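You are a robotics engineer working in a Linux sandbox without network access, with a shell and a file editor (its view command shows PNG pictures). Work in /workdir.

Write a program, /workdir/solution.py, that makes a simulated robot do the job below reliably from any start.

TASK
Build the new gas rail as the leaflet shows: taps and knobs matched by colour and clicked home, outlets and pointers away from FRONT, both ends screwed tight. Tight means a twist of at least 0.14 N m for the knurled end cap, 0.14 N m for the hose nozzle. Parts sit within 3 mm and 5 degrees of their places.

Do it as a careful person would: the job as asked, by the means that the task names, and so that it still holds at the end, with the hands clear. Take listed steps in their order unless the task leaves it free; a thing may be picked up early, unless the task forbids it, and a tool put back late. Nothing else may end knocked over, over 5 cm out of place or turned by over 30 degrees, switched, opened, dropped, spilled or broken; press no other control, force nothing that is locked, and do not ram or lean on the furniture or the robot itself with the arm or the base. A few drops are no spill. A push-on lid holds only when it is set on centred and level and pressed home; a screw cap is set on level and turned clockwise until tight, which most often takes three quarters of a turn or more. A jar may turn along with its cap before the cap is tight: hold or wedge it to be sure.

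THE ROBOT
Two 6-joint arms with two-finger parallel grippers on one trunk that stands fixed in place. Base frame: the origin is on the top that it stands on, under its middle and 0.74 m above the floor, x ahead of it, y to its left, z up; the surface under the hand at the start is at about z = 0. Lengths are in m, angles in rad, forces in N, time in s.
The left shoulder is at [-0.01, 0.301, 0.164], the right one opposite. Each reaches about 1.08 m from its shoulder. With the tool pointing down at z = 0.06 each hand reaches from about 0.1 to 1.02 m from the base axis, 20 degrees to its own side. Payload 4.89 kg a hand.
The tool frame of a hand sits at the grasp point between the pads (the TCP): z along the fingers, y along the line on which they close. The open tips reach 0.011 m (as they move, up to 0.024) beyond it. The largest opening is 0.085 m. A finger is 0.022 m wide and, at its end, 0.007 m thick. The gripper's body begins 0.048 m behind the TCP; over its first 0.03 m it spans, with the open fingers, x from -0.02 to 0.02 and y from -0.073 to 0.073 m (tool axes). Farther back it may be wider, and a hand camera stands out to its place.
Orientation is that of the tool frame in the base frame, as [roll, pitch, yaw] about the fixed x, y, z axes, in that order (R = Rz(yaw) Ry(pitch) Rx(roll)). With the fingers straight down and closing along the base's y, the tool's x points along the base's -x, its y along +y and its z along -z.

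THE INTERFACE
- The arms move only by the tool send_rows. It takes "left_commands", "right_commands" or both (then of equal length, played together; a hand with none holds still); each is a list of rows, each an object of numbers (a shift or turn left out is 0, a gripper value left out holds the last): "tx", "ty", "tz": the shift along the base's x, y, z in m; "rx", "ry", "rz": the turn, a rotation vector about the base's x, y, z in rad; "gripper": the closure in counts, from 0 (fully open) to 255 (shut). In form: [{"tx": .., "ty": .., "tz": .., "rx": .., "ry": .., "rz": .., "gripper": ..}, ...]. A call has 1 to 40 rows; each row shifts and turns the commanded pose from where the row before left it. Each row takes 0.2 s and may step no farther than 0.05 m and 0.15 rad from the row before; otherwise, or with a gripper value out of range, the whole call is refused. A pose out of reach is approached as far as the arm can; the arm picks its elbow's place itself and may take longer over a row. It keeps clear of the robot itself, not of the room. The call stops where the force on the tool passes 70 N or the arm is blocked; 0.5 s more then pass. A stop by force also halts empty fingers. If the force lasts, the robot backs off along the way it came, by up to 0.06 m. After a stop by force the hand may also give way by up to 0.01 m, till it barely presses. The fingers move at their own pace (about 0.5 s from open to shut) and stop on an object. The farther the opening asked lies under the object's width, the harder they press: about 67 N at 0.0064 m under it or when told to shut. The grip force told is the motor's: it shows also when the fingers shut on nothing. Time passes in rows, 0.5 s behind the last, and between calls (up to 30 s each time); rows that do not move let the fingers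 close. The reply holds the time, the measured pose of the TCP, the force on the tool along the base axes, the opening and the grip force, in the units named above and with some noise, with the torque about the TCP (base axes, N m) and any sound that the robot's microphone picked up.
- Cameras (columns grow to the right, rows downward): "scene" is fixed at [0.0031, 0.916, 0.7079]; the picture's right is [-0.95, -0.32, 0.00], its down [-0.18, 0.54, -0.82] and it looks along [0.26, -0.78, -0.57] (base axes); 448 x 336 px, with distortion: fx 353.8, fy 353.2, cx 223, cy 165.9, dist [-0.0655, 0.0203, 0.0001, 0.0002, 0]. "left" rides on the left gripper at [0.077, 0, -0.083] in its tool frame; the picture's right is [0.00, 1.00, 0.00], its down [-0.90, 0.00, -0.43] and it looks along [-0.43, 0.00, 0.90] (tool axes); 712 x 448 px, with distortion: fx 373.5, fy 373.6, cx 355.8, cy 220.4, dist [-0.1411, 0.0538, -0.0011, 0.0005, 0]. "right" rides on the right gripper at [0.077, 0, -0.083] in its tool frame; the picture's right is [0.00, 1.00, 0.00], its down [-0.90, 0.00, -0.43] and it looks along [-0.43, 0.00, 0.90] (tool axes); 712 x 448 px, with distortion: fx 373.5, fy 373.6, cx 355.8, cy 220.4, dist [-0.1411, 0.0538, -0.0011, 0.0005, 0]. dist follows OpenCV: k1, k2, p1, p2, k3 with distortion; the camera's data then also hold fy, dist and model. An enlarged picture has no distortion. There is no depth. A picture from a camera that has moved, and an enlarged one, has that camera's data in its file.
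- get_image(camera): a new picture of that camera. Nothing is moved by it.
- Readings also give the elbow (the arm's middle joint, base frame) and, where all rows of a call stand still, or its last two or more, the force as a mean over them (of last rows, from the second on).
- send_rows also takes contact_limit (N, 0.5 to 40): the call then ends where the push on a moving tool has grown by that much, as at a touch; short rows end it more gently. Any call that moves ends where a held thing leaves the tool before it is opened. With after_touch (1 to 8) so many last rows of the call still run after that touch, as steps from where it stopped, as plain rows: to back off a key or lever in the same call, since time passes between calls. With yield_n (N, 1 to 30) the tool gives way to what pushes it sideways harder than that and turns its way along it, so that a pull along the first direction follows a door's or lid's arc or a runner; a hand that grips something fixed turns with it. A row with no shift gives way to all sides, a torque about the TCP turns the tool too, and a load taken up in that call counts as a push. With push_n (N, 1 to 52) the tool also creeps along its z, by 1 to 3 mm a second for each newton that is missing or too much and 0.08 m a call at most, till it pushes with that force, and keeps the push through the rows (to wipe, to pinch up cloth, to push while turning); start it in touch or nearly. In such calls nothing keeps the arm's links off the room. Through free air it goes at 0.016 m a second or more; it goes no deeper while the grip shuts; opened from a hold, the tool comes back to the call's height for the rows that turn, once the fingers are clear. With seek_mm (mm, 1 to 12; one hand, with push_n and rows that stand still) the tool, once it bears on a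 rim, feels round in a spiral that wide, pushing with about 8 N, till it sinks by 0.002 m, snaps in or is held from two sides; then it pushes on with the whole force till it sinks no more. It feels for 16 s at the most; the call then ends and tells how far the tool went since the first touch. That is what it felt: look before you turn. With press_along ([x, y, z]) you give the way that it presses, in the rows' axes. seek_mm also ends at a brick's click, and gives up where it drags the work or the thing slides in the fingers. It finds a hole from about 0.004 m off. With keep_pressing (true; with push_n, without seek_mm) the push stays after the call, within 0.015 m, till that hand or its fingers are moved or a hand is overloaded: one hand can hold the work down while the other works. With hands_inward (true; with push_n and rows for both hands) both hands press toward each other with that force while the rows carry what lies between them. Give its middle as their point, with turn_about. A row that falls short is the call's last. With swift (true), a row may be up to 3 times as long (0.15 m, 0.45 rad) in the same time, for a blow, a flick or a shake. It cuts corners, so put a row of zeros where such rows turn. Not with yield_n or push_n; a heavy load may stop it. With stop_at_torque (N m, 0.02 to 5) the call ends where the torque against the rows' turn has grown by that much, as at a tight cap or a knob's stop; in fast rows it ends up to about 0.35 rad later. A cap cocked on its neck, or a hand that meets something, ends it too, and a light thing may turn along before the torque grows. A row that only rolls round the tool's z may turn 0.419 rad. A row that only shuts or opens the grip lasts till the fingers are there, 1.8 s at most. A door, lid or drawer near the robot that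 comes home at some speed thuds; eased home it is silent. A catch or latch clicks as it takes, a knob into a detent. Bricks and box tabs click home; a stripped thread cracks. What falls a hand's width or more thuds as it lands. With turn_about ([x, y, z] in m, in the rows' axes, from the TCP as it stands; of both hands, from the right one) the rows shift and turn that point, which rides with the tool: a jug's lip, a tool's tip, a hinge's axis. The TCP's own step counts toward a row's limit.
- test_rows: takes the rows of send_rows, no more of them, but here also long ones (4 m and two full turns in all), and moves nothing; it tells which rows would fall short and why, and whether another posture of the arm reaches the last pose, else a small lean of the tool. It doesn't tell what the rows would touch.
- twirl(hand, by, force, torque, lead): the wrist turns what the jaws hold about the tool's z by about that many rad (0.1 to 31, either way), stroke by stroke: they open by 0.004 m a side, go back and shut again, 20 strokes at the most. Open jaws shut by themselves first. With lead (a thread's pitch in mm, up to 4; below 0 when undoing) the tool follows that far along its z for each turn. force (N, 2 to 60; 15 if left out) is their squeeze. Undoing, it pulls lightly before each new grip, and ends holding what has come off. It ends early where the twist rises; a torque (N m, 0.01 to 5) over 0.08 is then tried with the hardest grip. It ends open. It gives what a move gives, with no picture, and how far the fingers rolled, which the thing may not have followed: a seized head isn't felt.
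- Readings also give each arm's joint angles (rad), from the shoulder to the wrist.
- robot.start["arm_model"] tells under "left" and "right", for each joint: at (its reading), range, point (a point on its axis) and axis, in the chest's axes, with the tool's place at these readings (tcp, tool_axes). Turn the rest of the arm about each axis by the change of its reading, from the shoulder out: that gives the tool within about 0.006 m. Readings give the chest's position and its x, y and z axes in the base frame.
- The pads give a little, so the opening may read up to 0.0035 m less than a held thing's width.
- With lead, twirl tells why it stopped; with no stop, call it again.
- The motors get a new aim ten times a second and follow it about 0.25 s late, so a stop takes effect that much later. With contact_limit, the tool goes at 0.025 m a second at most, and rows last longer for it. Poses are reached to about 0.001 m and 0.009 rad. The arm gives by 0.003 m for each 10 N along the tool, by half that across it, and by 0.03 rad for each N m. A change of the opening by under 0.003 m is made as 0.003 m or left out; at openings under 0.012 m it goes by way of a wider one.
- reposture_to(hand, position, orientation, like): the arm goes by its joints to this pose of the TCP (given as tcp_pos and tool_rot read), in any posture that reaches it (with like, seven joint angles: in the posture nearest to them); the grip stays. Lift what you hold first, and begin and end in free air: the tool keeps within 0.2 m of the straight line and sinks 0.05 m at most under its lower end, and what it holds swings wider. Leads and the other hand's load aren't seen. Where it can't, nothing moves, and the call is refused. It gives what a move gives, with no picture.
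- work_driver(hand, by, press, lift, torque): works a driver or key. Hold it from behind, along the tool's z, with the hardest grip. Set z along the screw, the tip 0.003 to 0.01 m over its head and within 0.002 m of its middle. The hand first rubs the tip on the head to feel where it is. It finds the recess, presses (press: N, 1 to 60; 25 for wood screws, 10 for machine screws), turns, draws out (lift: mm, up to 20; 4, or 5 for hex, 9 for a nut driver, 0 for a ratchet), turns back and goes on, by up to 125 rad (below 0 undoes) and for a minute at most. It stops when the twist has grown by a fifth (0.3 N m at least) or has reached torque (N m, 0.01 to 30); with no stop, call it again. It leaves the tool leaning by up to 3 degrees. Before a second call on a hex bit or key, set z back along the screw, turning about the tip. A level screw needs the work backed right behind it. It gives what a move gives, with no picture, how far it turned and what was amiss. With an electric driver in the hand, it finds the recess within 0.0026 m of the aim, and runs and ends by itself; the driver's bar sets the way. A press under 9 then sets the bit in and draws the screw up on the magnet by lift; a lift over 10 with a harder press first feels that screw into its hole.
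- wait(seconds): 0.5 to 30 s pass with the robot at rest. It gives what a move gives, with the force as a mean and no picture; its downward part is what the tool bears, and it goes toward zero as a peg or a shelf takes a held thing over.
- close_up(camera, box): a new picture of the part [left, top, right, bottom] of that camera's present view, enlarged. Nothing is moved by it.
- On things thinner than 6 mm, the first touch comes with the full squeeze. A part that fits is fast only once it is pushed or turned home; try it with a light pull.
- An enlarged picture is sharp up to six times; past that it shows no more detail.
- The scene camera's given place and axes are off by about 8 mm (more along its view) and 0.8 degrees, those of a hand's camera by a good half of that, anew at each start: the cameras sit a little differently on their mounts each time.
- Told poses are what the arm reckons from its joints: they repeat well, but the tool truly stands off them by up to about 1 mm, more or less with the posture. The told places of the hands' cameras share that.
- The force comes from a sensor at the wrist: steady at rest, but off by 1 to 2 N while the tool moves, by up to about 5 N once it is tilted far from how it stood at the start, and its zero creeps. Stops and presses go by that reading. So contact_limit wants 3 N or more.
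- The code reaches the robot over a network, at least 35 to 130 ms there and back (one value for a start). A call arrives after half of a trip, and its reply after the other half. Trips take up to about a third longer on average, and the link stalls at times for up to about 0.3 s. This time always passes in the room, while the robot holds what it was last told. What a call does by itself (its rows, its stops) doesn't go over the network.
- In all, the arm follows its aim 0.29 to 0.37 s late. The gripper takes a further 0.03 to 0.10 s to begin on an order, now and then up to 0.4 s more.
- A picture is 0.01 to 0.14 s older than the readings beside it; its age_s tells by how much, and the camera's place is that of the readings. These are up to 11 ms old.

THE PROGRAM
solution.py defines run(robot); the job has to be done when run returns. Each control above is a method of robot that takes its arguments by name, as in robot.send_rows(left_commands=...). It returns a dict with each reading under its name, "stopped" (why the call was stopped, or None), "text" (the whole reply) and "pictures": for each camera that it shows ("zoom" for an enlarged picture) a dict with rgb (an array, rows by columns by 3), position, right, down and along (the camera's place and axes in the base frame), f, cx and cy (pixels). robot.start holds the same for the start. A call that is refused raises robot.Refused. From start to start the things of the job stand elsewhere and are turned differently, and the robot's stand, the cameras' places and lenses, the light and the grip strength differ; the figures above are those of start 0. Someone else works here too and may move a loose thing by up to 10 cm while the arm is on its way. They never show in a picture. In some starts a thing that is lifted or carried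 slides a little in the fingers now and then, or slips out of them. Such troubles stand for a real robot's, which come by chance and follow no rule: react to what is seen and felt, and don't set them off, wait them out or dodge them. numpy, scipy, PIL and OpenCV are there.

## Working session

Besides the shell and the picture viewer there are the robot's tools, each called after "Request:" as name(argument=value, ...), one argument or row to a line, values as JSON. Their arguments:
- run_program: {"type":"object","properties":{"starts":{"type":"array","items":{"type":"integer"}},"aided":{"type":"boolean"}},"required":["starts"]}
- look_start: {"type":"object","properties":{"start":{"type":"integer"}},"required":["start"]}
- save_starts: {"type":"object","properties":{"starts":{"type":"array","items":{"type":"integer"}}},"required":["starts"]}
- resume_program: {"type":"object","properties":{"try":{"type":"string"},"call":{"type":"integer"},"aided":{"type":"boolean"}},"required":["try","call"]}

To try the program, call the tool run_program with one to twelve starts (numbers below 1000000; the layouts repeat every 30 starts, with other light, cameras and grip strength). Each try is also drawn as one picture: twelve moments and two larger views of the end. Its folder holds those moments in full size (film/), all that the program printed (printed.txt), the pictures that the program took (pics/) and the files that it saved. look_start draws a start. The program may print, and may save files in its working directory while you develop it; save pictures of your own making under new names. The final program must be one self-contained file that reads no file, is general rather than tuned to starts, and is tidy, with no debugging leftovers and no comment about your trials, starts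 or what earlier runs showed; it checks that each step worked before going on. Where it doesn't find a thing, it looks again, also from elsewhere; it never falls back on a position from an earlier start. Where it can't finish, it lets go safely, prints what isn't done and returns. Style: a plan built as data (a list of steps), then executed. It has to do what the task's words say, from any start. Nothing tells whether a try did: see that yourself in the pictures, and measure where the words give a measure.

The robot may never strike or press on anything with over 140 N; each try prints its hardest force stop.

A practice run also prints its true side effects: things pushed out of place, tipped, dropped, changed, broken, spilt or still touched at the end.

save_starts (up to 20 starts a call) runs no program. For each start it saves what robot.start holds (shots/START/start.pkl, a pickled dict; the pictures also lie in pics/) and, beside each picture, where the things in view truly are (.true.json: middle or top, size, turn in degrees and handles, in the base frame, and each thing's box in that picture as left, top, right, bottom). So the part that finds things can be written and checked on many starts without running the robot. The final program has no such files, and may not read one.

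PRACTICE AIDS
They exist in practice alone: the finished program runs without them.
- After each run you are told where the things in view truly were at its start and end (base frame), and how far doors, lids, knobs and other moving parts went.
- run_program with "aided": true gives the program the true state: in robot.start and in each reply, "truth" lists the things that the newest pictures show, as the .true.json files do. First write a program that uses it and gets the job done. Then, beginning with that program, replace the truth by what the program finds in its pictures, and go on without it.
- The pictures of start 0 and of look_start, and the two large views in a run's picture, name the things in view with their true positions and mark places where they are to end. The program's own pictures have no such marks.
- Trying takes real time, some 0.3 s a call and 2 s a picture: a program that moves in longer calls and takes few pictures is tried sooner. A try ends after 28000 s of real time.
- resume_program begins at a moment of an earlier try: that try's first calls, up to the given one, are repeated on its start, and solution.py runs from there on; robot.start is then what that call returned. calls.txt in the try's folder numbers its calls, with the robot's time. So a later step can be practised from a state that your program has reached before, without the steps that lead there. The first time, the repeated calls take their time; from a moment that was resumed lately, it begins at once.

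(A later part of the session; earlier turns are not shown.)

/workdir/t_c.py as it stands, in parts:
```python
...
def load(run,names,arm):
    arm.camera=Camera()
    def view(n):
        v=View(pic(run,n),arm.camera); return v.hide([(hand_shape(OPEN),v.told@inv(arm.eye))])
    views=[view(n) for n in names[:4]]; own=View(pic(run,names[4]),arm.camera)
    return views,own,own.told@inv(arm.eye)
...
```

Request:
run_program(
  starts=[110,111,113,114,116,117,118,119,139,145],
)

```text
start 110: the program ran to its end; ended at 718 s after 510 calls; force stops 0; side effects: none; picture: runs/030_start110/film.png
truly, at the start (base frame, m): ignition switch middle [0.496, -0.06, 0.018], turned 172.0 degrees; ignition switch middle [0.167, -0.133, 0.006], turned -104.0 degrees; ignition switch middle [0.211, -0.221, 0.014], turned 90.0 degrees; small gas tap middle [0.442, 0.288, 0.047], turned 0.0 degrees; small control knob middle [0.435, -0.266, 0.025], turned 30.0 degrees; medium gas tap middle [0.362, 0.288, 0.047], turned 0.0 degrees; medium control knob middle [0.355, -0.275, 0.025], turned 99.0 degrees; large gas tap middle [0.282, 0.288, 0.047], turned 0.0 degrees; large control knob middle [0.263, -0.282, 0.025], turned 76.0 degrees; knurled end cap middle [0.337, 0.416, 0.023], turned 17.0 degrees; hose nozzle middle [0.462, 0.412, 0.026], turned -12.0 degrees; gas rail leaflet middle [0.641, 0.265, 0.133], turned -90.0 degrees; wok hob leaflet middle [0.641, -0.205, 0.133], turned -90.0 degrees; orange t-shirt middle [0.368, -0.478, 0.036], its own corners (two of the hem, then the upper outer ends) [[0.372, -0.557, 0.005], [0.364, -0.485, 0.005], [0.466, -0.429, 0.005], [0.291, -0.533, 0.005]], the middle of its top edge [0.391, -0.394, 0.009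], 21% lying open; washing basket middle [0.377, -0.481, 0.04], turned 0.0 degrees; new gas manifold middle [0.372, 0.03, 0.051], turned -90.0 degrees
truly, at the end (base frame, m): ignition switch middle [0.371, 0.106, 0.114], turned 174.0 degrees; ignition switch middle [0.372, -0.044, 0.114], turned -106.0 degrees; ignition switch middle [0.371, 0.031, 0.114], turned 90.0 degrees; small gas tap middle [0.379, 0.105, 0.103], turned -90.0 degrees; small control knob middle [0.371, 0.105, 0.135], turned -90.0 degrees; medium gas tap middle [0.379, 0.03, 0.103], turned -90.0 degrees; medium control knob middle [0.371, 0.03, 0.135], turned -90.0 degrees; large gas tap middle [0.379, -0.045, 0.103], turned -90.0 degrees; large control knob middle [0.371, -0.045, 0.135], turned -89.0 degrees; knurled end cap middle [0.371, 0.17, 0.085], turned -25.0 degrees; hose nozzle middle [0.371, -0.11, 0.099], turned 15.0 degrees
The gas rail is built.

start 111: the program ran to its end; ended at 756 s after 542 calls; force stops 0; side effects: none; picture: runs/030_start111/film.png
truly, at the start (base frame, m): ignition switch middle [0.415, -0.046, 0.018], turned -50.0 degrees; ignition switch middle [0.229, -0.218, 0.018], turned 11.0 degrees; ignition switch middle [0.177, -0.32, 0.018], turned 96.0 degrees; small gas tap middle [0.392, 0.188, 0.047], turned 0.0 degrees; small control knob middle [0.404, -0.385, 0.025], turned -98.0 degrees; medium gas tap middle [0.312, 0.188, 0.047], turned 0.0 degrees; medium control knob middle [0.312, -0.39, 0.025], turned -125.0 degrees; large gas tap middle [0.232, 0.188, 0.047], turned 0.0 degrees; large control knob middle [0.232, -0.39, 0.025], turned -80.0 degrees; hose nozzle middle [0.442, 0.216, 0.026], turned -33.0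 degrees; wok hob leaflet middle [0.591, -0.305, 0.133], turned -90.0 degrees; gas rail leaflet middle [0.591, 0.165, 0.133], turned -90.0 degrees; new gas manifold middle [0.322, -0.07, 0.051], turned -90.0 degrees; gas rail work board middle [0.322, -0.07, 0.014], turned -90.0 degrees; orange t-shirt middle [0.318, -0.578, 0.036], its own corners (two of the hem, then the upper outer ends) [[0.322, -0.657, 0.005], [0.314, -0.585, 0.005], [0.416, -0.529, 0.005], [0.241, -0.633, 0.005]], the middle of its top edge [0.341, -0.494, 0.009], 21% lying open; washing basket middle [0.327, -0.581, 0.04], turned 0.0 degrees
truly, at the end (base frame, m): ignition switch middle [0.321, 0.004, 0.114], turned -36.0 degrees; ignition switch middle [0.322, -0.07, 0.114], turned 71.0 degrees; ignition switch middle [0.321, -0.145, 0.114], turned 110.0 degrees; small gas tap middle [0.329, 0.005, 0.103], turned -90.0 degrees; small control knob middle [0.321, 0.005, 0.135], turned -89.0 degrees; medium gas tap middle [0.329, -0.07, 0.103], turned -89.0 degrees; medium control knob middle [0.321, -0.07, 0.135], turned -90.0 degrees; large gas tap middle [0.329, -0.145, 0.103], turned -90.0 degrees; large control knob middle [0.321, -0.145, 0.135], turned -90.0 degrees; knurled end cap middle [0.321, 0.07, 0.085], turned -116.0 degrees; hose nozzle middle [0.322, -0.21, 0.099], turned -142.0 degrees
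The gas rail is built.

start 113: the program ran to its end; ended at 947 s after 602 calls; force stops 0; side effects: none; picture: runs/030_start113/film.png
truly, at the start (base frame, m): ignition switch middle [0.456, -0.386, 0.018], turned 114.0 degrees; ignition switch middle [0.29, -0.238, 0.018], turned -26.0 degrees; ignition switch middle [0.184, -0.206, 0.018], turned -167.0 degrees; small gas tap middle [0.392, 0.238, 0.047], turned 0.0 degrees; small control knob middle [0.38, -0.33, 0.025], turned -50.0 degrees; medium gas tap middle [0.312, 0.238, 0.047], turned 0.0 degrees; medium control knob middle [0.297, -0.34, 0.025], turned 175.0 degrees; large gas tap middle [0.232, 0.238, 0.047], turned 0.0 degrees; large control knob middle [0.232, -0.34, 0.025], turned -80.0 degrees; hose nozzle middle [0.361, 0.374, 0.026], turned -23.0 degrees; new gas manifold middle [0.322, -0.02, 0.051], turned -90.0 degrees; wok hob leaflet middle [0.591, -0.255, 0.133], turned -90.0 degrees; gas rail work board middle [0.322, -0.02, 0.014], turned -90.0 degrees; gas rail leaflet middle [0.591, 0.215, 0.133], turned -90.0 degrees; orange t-shirt middle [0.318, -0.528, 0.036], its own corners (two of the hem, then the upper outer ends) [[0.322, -0.607, 0.005], [0.314, -0.535, 0.005], [0.416, -0.479, 0.005], [0.241, -0.583, 0.005]], the middle of its top edge [0.341, -0.444, 0.009], 21% lying open; washing basket middle [0.327, -0.531, 0.04], turned 0.0 degrees
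truly, at the end (base frame, m): ignition switch middle [0.323, -0.095, 0.114], turned 117.0 degrees; ignition switch middle [0.322, 0.056, 0.114], turned -28.0 degrees; ignition switch middle [0.322, -0.019, 0.114], turned -108.0 degrees; small gas tap middle [0.331, 0.055, 0.103], turned -90.0 degrees; small control knob middle [0.323, 0.055, 0.135], turned -90.0 degrees; medium gas tap middle [0.331, -0.02, 0.103], turned -90.0 degrees; medium control knob middle [0.323, -0.02, 0.135], turned -90.0 degrees; large gas tap middle [0.33, -0.095, 0.103], turned -90.0 degrees; large control knob middle [0.323, -0.095, 0.135], turned -90.0 degrees; knurled end cap middle [0.323, 0.12, 0.085], turned 22.0 degrees; hose nozzle middle [0.322, -0.16, 0.099], turned 91.0 degrees
The gas rail is built.

start 114: the program ran to its end; ended at 663 s after 511 calls; force stops 0; side effects: none; picture: runs/030_start114/film.png
truly, at the start (base frame, m): ignition switch middle [0.497, 0.082, 0.018], turned -167.0 degrees; ignition switch middle [0.321, -0.072, 0.018], turned 48.0 degrees; ignition switch middle [0.18, -0.093, 0.006], turned -35.0 degrees; small gas tap middle [0.442, 0.388, 0.047], turned 0.0 degrees; small control knob middle [0.446, -0.203, 0.025], turned 74.0 degrees; medium gas tap middle [0.362, 0.388, 0.047], turned 0.0 degrees; medium control knob middle [0.362, -0.19, 0.025], turned -125.0 degrees; large gas tap middle [0.282, 0.388, 0.047], turned 0.0 degrees; large control knob middle [0.282, -0.19, 0.025], turned -80.0 degrees; knurled end cap middle [0.508, 0.311, 0.023], turned 129.0 degrees; hose nozzle middle [0.459, 0.284, 0.026], turned 10.0 degrees; wok hob leaflet middle [0.641, -0.105, 0.133], turned -90.0 degrees; new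 gas manifold middle [0.372, 0.13, 0.051], turned -90.0 degrees; gas rail leaflet middle [0.641, 0.365, 0.133], turned -90.0 degrees; orange t-shirt middle [0.368, -0.378, 0.036], its own corners (two of the hem, then the upper outer ends) [[0.372, -0.457, 0.005], [0.364, -0.385, 0.005], [0.466, -0.329, 0.005], [0.291, -0.433, 0.005]], the middle of its top edge [0.391, -0.294, 0.009], 21% lying open; washing basket middle [0.377, -0.381, 0.04], turned 0.0 degrees
truly, at the end (base frame, m): ignition switch middle [0.371, 0.055, 0.114], turned -168.0 degrees; ignition switch middle [0.371, 0.205, 0.114], turned 90.0 degrees; ignition switch middle [0.371, 0.13, 0.114], turned -35.0 degrees; small gas tap middle [0.379, 0.205, 0.103], turned -91.0 degrees; small control knob middle [0.371, 0.205, 0.135], turned -91.0 degrees; medium gas tap middle [0.379, 0.13, 0.103], turned -90.0 degrees; medium control knob middle [0.371, 0.13, 0.135], turned -90.0 degrees; large gas tap middle [0.379, 0.055, 0.103], turned -91.0 degrees; large control knob middle [0.371, 0.055, 0.135], turned -91.0 degrees; knurled end cap middle [0.371, 0.27, 0.085], turned 120.0 degrees; hose nozzle middle [0.372, -0.01, 0.099], turned 50.0 degrees
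The gas rail is built.

start 116: the program ran to its end; ended at 865 s after 563 calls; force stops 0; side effects: none; picture: runs/030_start116/film.png
truly, at the start (base frame, m): ignition switch middle [0.486, -0.267, 0.018], turned -4.0 degrees; ignition switch middle [0.225, -0.222, 0.018], turned 10.0 degrees; ignition switch middle [0.211, -0.352, 0.014], turned 157.0 degrees; small gas tap middle [0.442, 0.188, 0.047], turned 0.0 degrees; small control knob middle [0.442, -0.39, 0.025], turned -70.0 degrees; medium gas tap middle [0.362, 0.188, 0.047], turned 0.0 degrees; medium control knob middle [0.362, -0.39, 0.025], turned -125.0 degrees; large gas tap middle [0.282, 0.188, 0.047], turned 0.0 degrees; large control knob middle [0.282, -0.39, 0.025], turned -80.0 degrees; knurled end cap middle [0.308, 0.312, 0.023], turned 114.0 degrees; hose nozzle middle [0.464, 0.063, 0.026], turned -168.0 degrees; new gas manifold middle [0.372, -0.07, 0.051], turned -90.0 degrees; gas rail work board middle [0.372, -0.07, 0.014], turned -90.0 degrees; orange t-shirt middle [0.368, -0.578, 0.036], its own corners (two of the hem, then the upper outer ends) [[0.373, -0.657, 0.005], [0.364, -0.585, 0.005], [0.466, -0.529, 0.005], [0.291, -0.633, 0.005]], the middle of its top edge [0.391, -0.494, 0.009], 21% lying open; washing basket middle [0.377, -0.581, 0.04], turned 0.0 degrees; wok hob leaflet middle [0.641, -0.305, 0.133], turned -90.0 degrees
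truly, at the end (base frame, m): ignition switch middle [0.373, 0.006, 0.114], turned 9.0 degrees; ignition switch middle [0.373, -0.069, 0.114], turned 71.0 degrees; ignition switch middle [0.373, -0.144, 0.114], turned 167.0 degrees; small gas tap middle [0.38, 0.006, 0.103], turned -89.0 degrees; small control knob middle [0.372, 0.006, 0.135], turned -90.0 degrees; medium gas tap middle [0.38, -0.069, 0.103], turned -90.0 degrees; medium control knob middle [0.372, -0.069, 0.135], turned -90.0 degrees; large gas tap middle [0.38, -0.144, 0.103], turned -90.0 degrees; large control knob middle [0.372, -0.144, 0.135], turned -90.0 degrees; knurled end cap middle [0.372, 0.071, 0.085], turned 106.0 degrees; hose nozzle middle [0.372, -0.209, 0.099], turned -16.0 degrees
Setback: the fingers did not close on the hose nozzle
The gas rail is built.

start 117: the program ran to its end; ended at 718 s after 503 calls; force stops 0; side effects: none; picture: runs/030_start117/film.png
truly, at the start (base frame, m): ignition switch middle [0.332, -0.33, 0.018], turned -88.0 degrees; ignition switch middle [0.205, -0.113, 0.018], turned -162.0 degrees; ignition switch middle [0.23, -0.178, 0.018], turned 32.0 degrees; small gas tap middle [0.392, 0.288, 0.047], turned 0.0 degrees; small control knob middle [0.382, -0.282, 0.025], turned 74.0 degrees; medium gas tap middle [0.312, 0.288, 0.047], turned 0.0 degrees; medium control knob middle [0.3, -0.28, 0.025], turned 173.0 degrees; large gas tap middle [0.232, 0.288, 0.047], turned 0.0 degrees; large control knob middle [0.232, -0.29, 0.025], turned -80.0 degrees; knurled end cap middle [0.319, 0.414, 0.023], turned 99.0 degrees; hose nozzle middle [0.406, 0.172, 0.026], turned -77.0 degrees; orange t-shirt middle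 [0.318, -0.478, 0.036], its own corners (two of the hem, then the upper outer ends) [[0.322, -0.557, 0.005], [0.314, -0.485, 0.005], [0.416, -0.429, 0.005], [0.241, -0.533, 0.005]], the middle of its top edge [0.341, -0.394, 0.009], 21% lying open; wok hob leaflet middle [0.591, -0.205, 0.133], turned -90.0 degrees; washing basket middle [0.327, -0.481, 0.04], turned 0.0 degrees; new gas manifold middle [0.322, 0.03, 0.051], turned -90.0 degrees; gas rail work board middle [0.322, 0.03, 0.014], turned -90.0 degrees
truly, at the end (base frame, m): ignition switch middle [0.322, 0.106, 0.114], turned -14.0 degrees; ignition switch middle [0.322, 0.03, 0.114], turned -148.0 degrees; ignition switch middle [0.323, -0.044, 0.114], turned 45.0 degrees; small gas tap middle [0.33, 0.106, 0.103], turned -90.0 degrees; small control knob middle [0.322, 0.106, 0.135], turned -90.0 degrees; medium gas tap middle [0.33, 0.03, 0.103], turned -90.0 degrees; medium control knob middle [0.322, 0.031, 0.135], turned -90.0 degrees; large gas tap middle [0.33, -0.044, 0.103], turned -90.0 degrees; large control knob middle [0.322, -0.044, 0.135], turned -90.0 degrees; knurled end cap middle [0.322, 0.171, 0.085], turned 42.0 degrees; hose nozzle middle [0.323, -0.109, 0.099], turned 95.0 degrees
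The gas rail is built.

start 118: the program ran to its end; ended at 691 s after 511 calls; force stops 0; side effects: none; picture: runs/030_start118/film.png
truly, at the start (base frame, m): ignition switch middle [0.504, -0.116, 0.018], turned 35.0 degrees; ignition switch middle [0.357, -0.185, 0.018], turned -2.0 degrees; ignition switch middle [0.211, -0.139, 0.014], turned 105.0 degrees; small gas tap middle [0.442, 0.288, 0.047], turned 0.0 degrees; small control knob middle [0.442, -0.29, 0.025], turned -70.0 degrees; medium gas tap middle [0.362, 0.288, 0.047], turned 0.0 degrees; medium control knob middle [0.344, -0.294, 0.025], turned -22.0 degrees; large gas tap middle [0.282, 0.288, 0.047], turned 0.0 degrees; large control knob middle [0.282, -0.29, 0.025], turned -80.0 degrees; knurled end cap middle [0.495, 0.423, 0.023], turned -129.0 degrees; hose nozzle middle [0.33, 0.373, 0.026], turned 11.0 degrees; gas rail leaflet middle [0.642, 0.246, 0.133], turned -90.0 degrees; new gas manifold middle [0.372, 0.03, 0.051], turned -90.0 degrees; gas rail work board middle [0.372, 0.03, 0.014], turned -90.0 degrees; wok hob leaflet middle [0.641, -0.205, 0.133], turned -90.0 degrees; orange t-shirt middle [0.368, -0.478, 0.036], its own corners (two of the hem, then the upper outer ends) [[0.372, -0.557, 0.005], [0.364, -0.485, 0.005], [0.466, -0.429, 0.005], [0.291, -0.533, 0.005]], the middle of its top edge [0.391, -0.394, 0.009], 21% lying open
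truly, at the end (base frame, m): ignition switch middle [0.372, 0.03, 0.114], turned 51.0 degrees; ignition switch middle [0.372, 0.105, 0.114], turned 41.0 degrees; ignition switch middle [0.372, -0.046, 0.114], turned -163.0 degrees; small gas tap middle [0.38, 0.105, 0.103], turned -90.0 degrees; small control knob middle [0.372, 0.105, 0.135], turned -90.0 degrees; medium gas tap middle [0.38, 0.03, 0.103], turned -90.0 degrees; medium control knob middle [0.372, 0.03, 0.135], turned -90.0 degrees; large gas tap middle [0.38, -0.045, 0.103], turned -90.0 degrees; large control knob middle [0.372, -0.045, 0.135], turned -91.0 degrees; knurled end cap middle [0.372, 0.17, 0.085], turned 176.0 degrees; hose nozzle middle [0.371, -0.11, 0.099], turned 149.0 degrees
The gas rail is built.

start 119: the program ran to its end; ended at 710 s after 509 calls; force stops 0; side effects: none; picture: runs/030_start119/film.png
truly, at the start (base frame, m): ignition switch middle [0.474, -0.184, 0.018], turned -122.0 degrees; ignition switch middle [0.299, -0.165, 0.018], turned -136.0 degrees; ignition switch middle [0.212, -0.221, 0.014], turned 154.0 degrees; small gas tap middle [0.442, 0.288, 0.047], turned 0.0 degrees; small control knob middle [0.423, -0.295, 0.025], turned 73.0 degrees; medium gas tap middle [0.362, 0.288, 0.047], turned 0.0 degrees; medium control knob middle [0.362, -0.29, 0.025], turned -125.0 degrees; large gas tap middle [0.282, 0.288, 0.047], turned 0.0 degrees; large control knob middle [0.264, -0.293, 0.025], turned 179.0 degrees; knurled end cap middle [0.417, 0.429, 0.023], turned 13.0 degrees; hose nozzle middle [0.447, 0.081, 0.026], turned 132.0 degrees; wok hob leaflet middle [0.641, -0.205, 0.133], turned -90.0 degrees; new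 gas manifold middle [0.372, 0.03, 0.051], turned -90.0 degrees; gas rail work board middle [0.372, 0.03, 0.014], turned -90.0 degrees; orange t-shirt middle [0.368, -0.478, 0.036], its own corners (two of the hem, then the upper outer ends) [[0.372, -0.557, 0.005], [0.364, -0.485, 0.005], [0.466, -0.429, 0.005], [0.291, -0.533, 0.005]], the middle of its top edge [0.391, -0.394, 0.009], 21% lying open; washing basket middle [0.377, -0.481, 0.04], turned 0.0 degrees
truly, at the end (base frame, m): ignition switch middle [0.371, 0.105, 0.114], turned -107.0 degrees; ignition switch middle [0.372, 0.03, 0.114], turned -121.0 degrees; ignition switch middle [0.372, -0.044, 0.114], turned 166.0 degrees; small gas tap middle [0.38, 0.105, 0.103], turned -90.0 degrees; small control knob middle [0.372, 0.105, 0.135], turned -90.0 degrees; medium gas tap middle [0.38, 0.03, 0.103], turned -90.0 degrees; medium control knob middle [0.372, 0.03, 0.135], turned -90.0 degrees; large gas tap middle [0.379, -0.045, 0.103], turned -90.0 degrees; large control knob middle [0.371, -0.045, 0.135], turned -91.0 degrees; knurled end cap middle [0.372, 0.17, 0.085], turned -28.0 degrees; hose nozzle middle [0.371, -0.11, 0.099], turned -115.0 degrees
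The gas rail is built.

start 139: the program ran to its end; ended at 863 s after 587 calls; force stops 0; side effects: none; picture: runs/030_start139/film.png
truly, at the start (base frame, m): ignition switch middle [0.404, 0.007, 0.018], turned 135.0 degrees; ignition switch middle [0.227, -0.028, 0.018], turned -45.0 degrees; ignition switch middle [0.205, -0.132, 0.018], turned 118.0 degrees; small gas tap middle [0.392, 0.388, 0.047], turned 0.0 degrees; small control knob middle [0.392, -0.19, 0.025], turned -70.0 degrees; medium gas tap middle [0.312, 0.388, 0.047], turned 0.0 degrees; medium control knob middle [0.312, -0.19, 0.025], turned -125.0 degrees; large gas tap middle [0.232, 0.388, 0.047], turned 0.0 degrees; large control knob middle [0.232, -0.19, 0.025], turned -80.0 degrees; knurled end cap middle [0.382, 0.558, 0.013], turned 6.0 degrees; hose nozzle middle [0.437, 0.305, 0.026], turned 121.0 degrees; wok hob leaflet middle [0.591, -0.105, 0.133], turned -90.0 degrees; orange t-shirt middle [0.318, -0.378, 0.036], its own corners (two of the hem, then the upper outer ends) [[0.322, -0.457, 0.005], [0.314, -0.385, 0.005], [0.416, -0.329, 0.005], [0.241, -0.433, 0.005]], the middle of its top edge [0.341, -0.294, 0.009], 21% lying open; washing basket middle [0.327, -0.381, 0.04], turned 0.0 degrees; checked tea towel middle [0.355, 0.67, 0.021], its own corners [[0.211, 0.67, 0.001], [0.367, 0.606, 0.001], [0.453, 0.734, 0.001], [0.318, 0.713, 0.004]], 22% lying open; gas rail leaflet middle [0.6, 0.358, 0.133], turned -91.0 degrees
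truly, at the end (base frame, m): ignition switch middle [0.322, 0.056, 0.114], turned 149.0 degrees; ignition switch middle [0.322, 0.13, 0.114], turned -32.0 degrees; ignition switch middle [0.323, 0.206, 0.114], turned 130.0 degrees; small gas tap middle [0.33, 0.205, 0.103], turned -91.0 degrees; small control knob middle [0.322, 0.205, 0.135], turned -90.0 degrees; medium gas tap middle [0.33, 0.13, 0.103], turned -91.0 degrees; medium control knob middle [0.322, 0.13, 0.135], turned -91.0 degrees; large gas tap middle [0.33, 0.055, 0.103], turned -91.0 degrees; large control knob middle [0.322, 0.055, 0.135], turned -90.0 degrees; knurled end cap middle [0.322, 0.27, 0.085], turned 114.0 degrees; hose nozzle middle [0.322, -0.01, 0.099], turned -117.0 degrees
Setback: the white tap slipped out of the fingers
The gas rail is built.

start 145: the program ran to its end; ended at 832 s after 553 calls; force stops 0; side effects: none; picture: runs/030_start145/film.png
truly, at the start (base frame, m): ignition switch middle [0.499, -0.292, 0.018], turned 4.0 degrees; ignition switch middle [0.362, -0.2, 0.018], turned -90.0 degrees; ignition switch middle [0.241, -0.158, 0.018], turned -112.0 degrees; small gas tap middle [0.442, 0.288, 0.047], turned 0.0 degrees; small control knob middle [0.45, -0.277, 0.025], turned -101.0 degrees; medium gas tap middle [0.362, 0.288, 0.047], turned 0.0 degrees; medium control knob middle [0.362, -0.29, 0.025], turned -125.0 degrees; large gas tap middle [0.282, 0.288, 0.047], turned 0.0 degrees; knurled end cap middle [0.465, 0.454, 0.013], turned -3.0 degrees; hose nozzle middle [0.472, 0.191, 0.026], turned -174.0 degrees; new gas manifold middle [0.372, 0.03, 0.051], turned -90.0 degrees; orange t-shirt middle [0.368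, -0.478, 0.036], its own corners (two of the hem, then the upper outer ends) [[0.372, -0.557, 0.005], [0.364, -0.485, 0.005], [0.466, -0.429, 0.005], [0.291, -0.533, 0.005]], the middle of its top edge [0.391, -0.394, 0.009], 21% lying open; gas rail work board middle [0.372, 0.03, 0.014], turned -90.0 degrees; wok hob leaflet middle [0.641, -0.205, 0.133], turned -90.0 degrees; washing basket middle [0.377, -0.481, 0.04], turned 0.0 degrees; gas rail leaflet middle [0.64, 0.277, 0.133], turned -90.0 degrees
truly, at the end (base frame, m): ignition switch middle [0.372, 0.03, 0.114], turned 21.0 degrees; ignition switch middle [0.372, 0.106, 0.114], turned -61.0 degrees; ignition switch middle [0.372, -0.044, 0.114], turned -82.0 degrees; small gas tap middle [0.38, 0.106, 0.103], turned -90.0 degrees; small control knob middle [0.372, 0.105, 0.135], turned -90.0 degrees; medium gas tap middle [0.38, 0.03, 0.103], turned -90.0 degrees; medium control knob middle [0.372, 0.03, 0.135], turned -90.0 degrees; large gas tap middle [0.38, -0.045, 0.103], turned -90.0 degrees; large control knob middle [0.372, -0.045, 0.135], turned -90.0 degrees; knurled end cap middle [0.372, 0.17, 0.085], turned -32.0 degrees; hose nozzle middle [0.372, -0.11, 0.099], turned 20.0 degrees
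Setback: the blue knob is not where it was seen
The gas rail is built.
```

View /workdir/runs/030_start139/film.png

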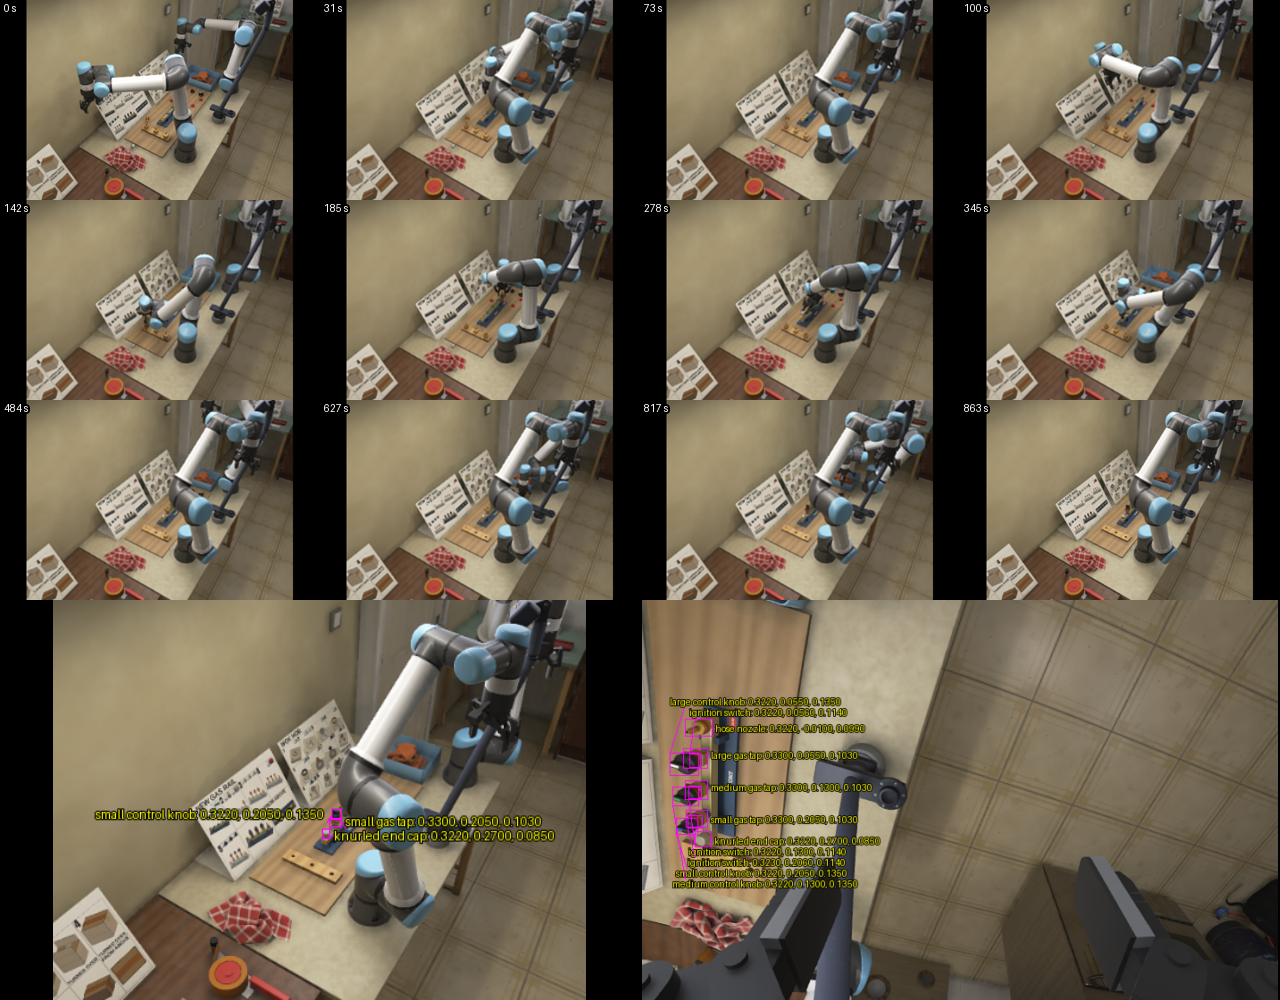

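```bash
cd /workdir; cmp main.py solution.py && cp solution.py fallback_v4.py && cp -r src src_v8; ls runs/030_start116 runs/030_start116/film; for s in 116 139 145; do echo == $s; cat runs/030_start$s/printed.txt; done; head -3 runs/030_start116/calls.txt
```

```text
runs/030_start116:
calls.txt
film
film.png
pics
printed.txt
solution.py

runs/030_start116/film:
00_0s.png
01_38s.png
02_62s.png
03_104s.png
04_136s.png
05_193s.png
06_271s.png
07_378s.png
08_471s.png
09_646s.png
10_761s.png
11_865s.png
== 116
Setback: the fingers did not close on the hose nozzle
The gas rail is built.
== 139
Setback: the white tap slipped out of the fingers
The gas rail is built.
== 145
Setback: the blue knob is not where it was seen
The gas rail is built.
1 0.1 s test_rows
2 4.7 s send_rows
3 4.8 s test_rows
```

```bash
cd /workdir; cat > t_sh.py <<'E'
import glob,json,cv2,numpy as np,os
def over(run,side,point):
    out=[]
    for f in sorted(glob.glob(f'runs/{run}/pics/*_{side}.json')):
        d=json.load(open(f))
        if d['along'][2]<-.99 and .38<d['position'][2]<.45:
            R=np.array([d['right'],d['down'],d['along']]); p=R@(np.array(point)-d['position'])
            u=cv2.projectPoints(p[None],np.zeros(3),np.zeros(3),np.array([[d['f'],0,d['cx']],[0,d['f'],d['cy']],[0,0,1]]),np.array(d['dist']))[0].ravel()
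            if 20<u[0]<690 and 20<u[1]<430:
                im=cv2.imread(f[:-4]+'png'); cv2.circle(im,tuple(u.astype(int)),34,(255,0,255),1); cv2.putText(im,run+' '+os.path.basename(f)[:-5],(5,20),0,.7,(255,255,255),2); out.append(im)
    return out
if __name__=='__main__':
    a=over('030_start116','left',(.464,.063,.026)); b=over('030_start145','right',(.45,-.277,.025)); print(len(a),len(b))
    cv2.imwrite('v/h.png',cv2.resize(np.vstack([np.hstack([a[0],a[-1]]),np.hstack([b[0],b[-1]])]),None,fx=.85,fy=.85,interpolation=cv2.INTER_AREA))
E
python t_sh.py
```

```text
3 3
```

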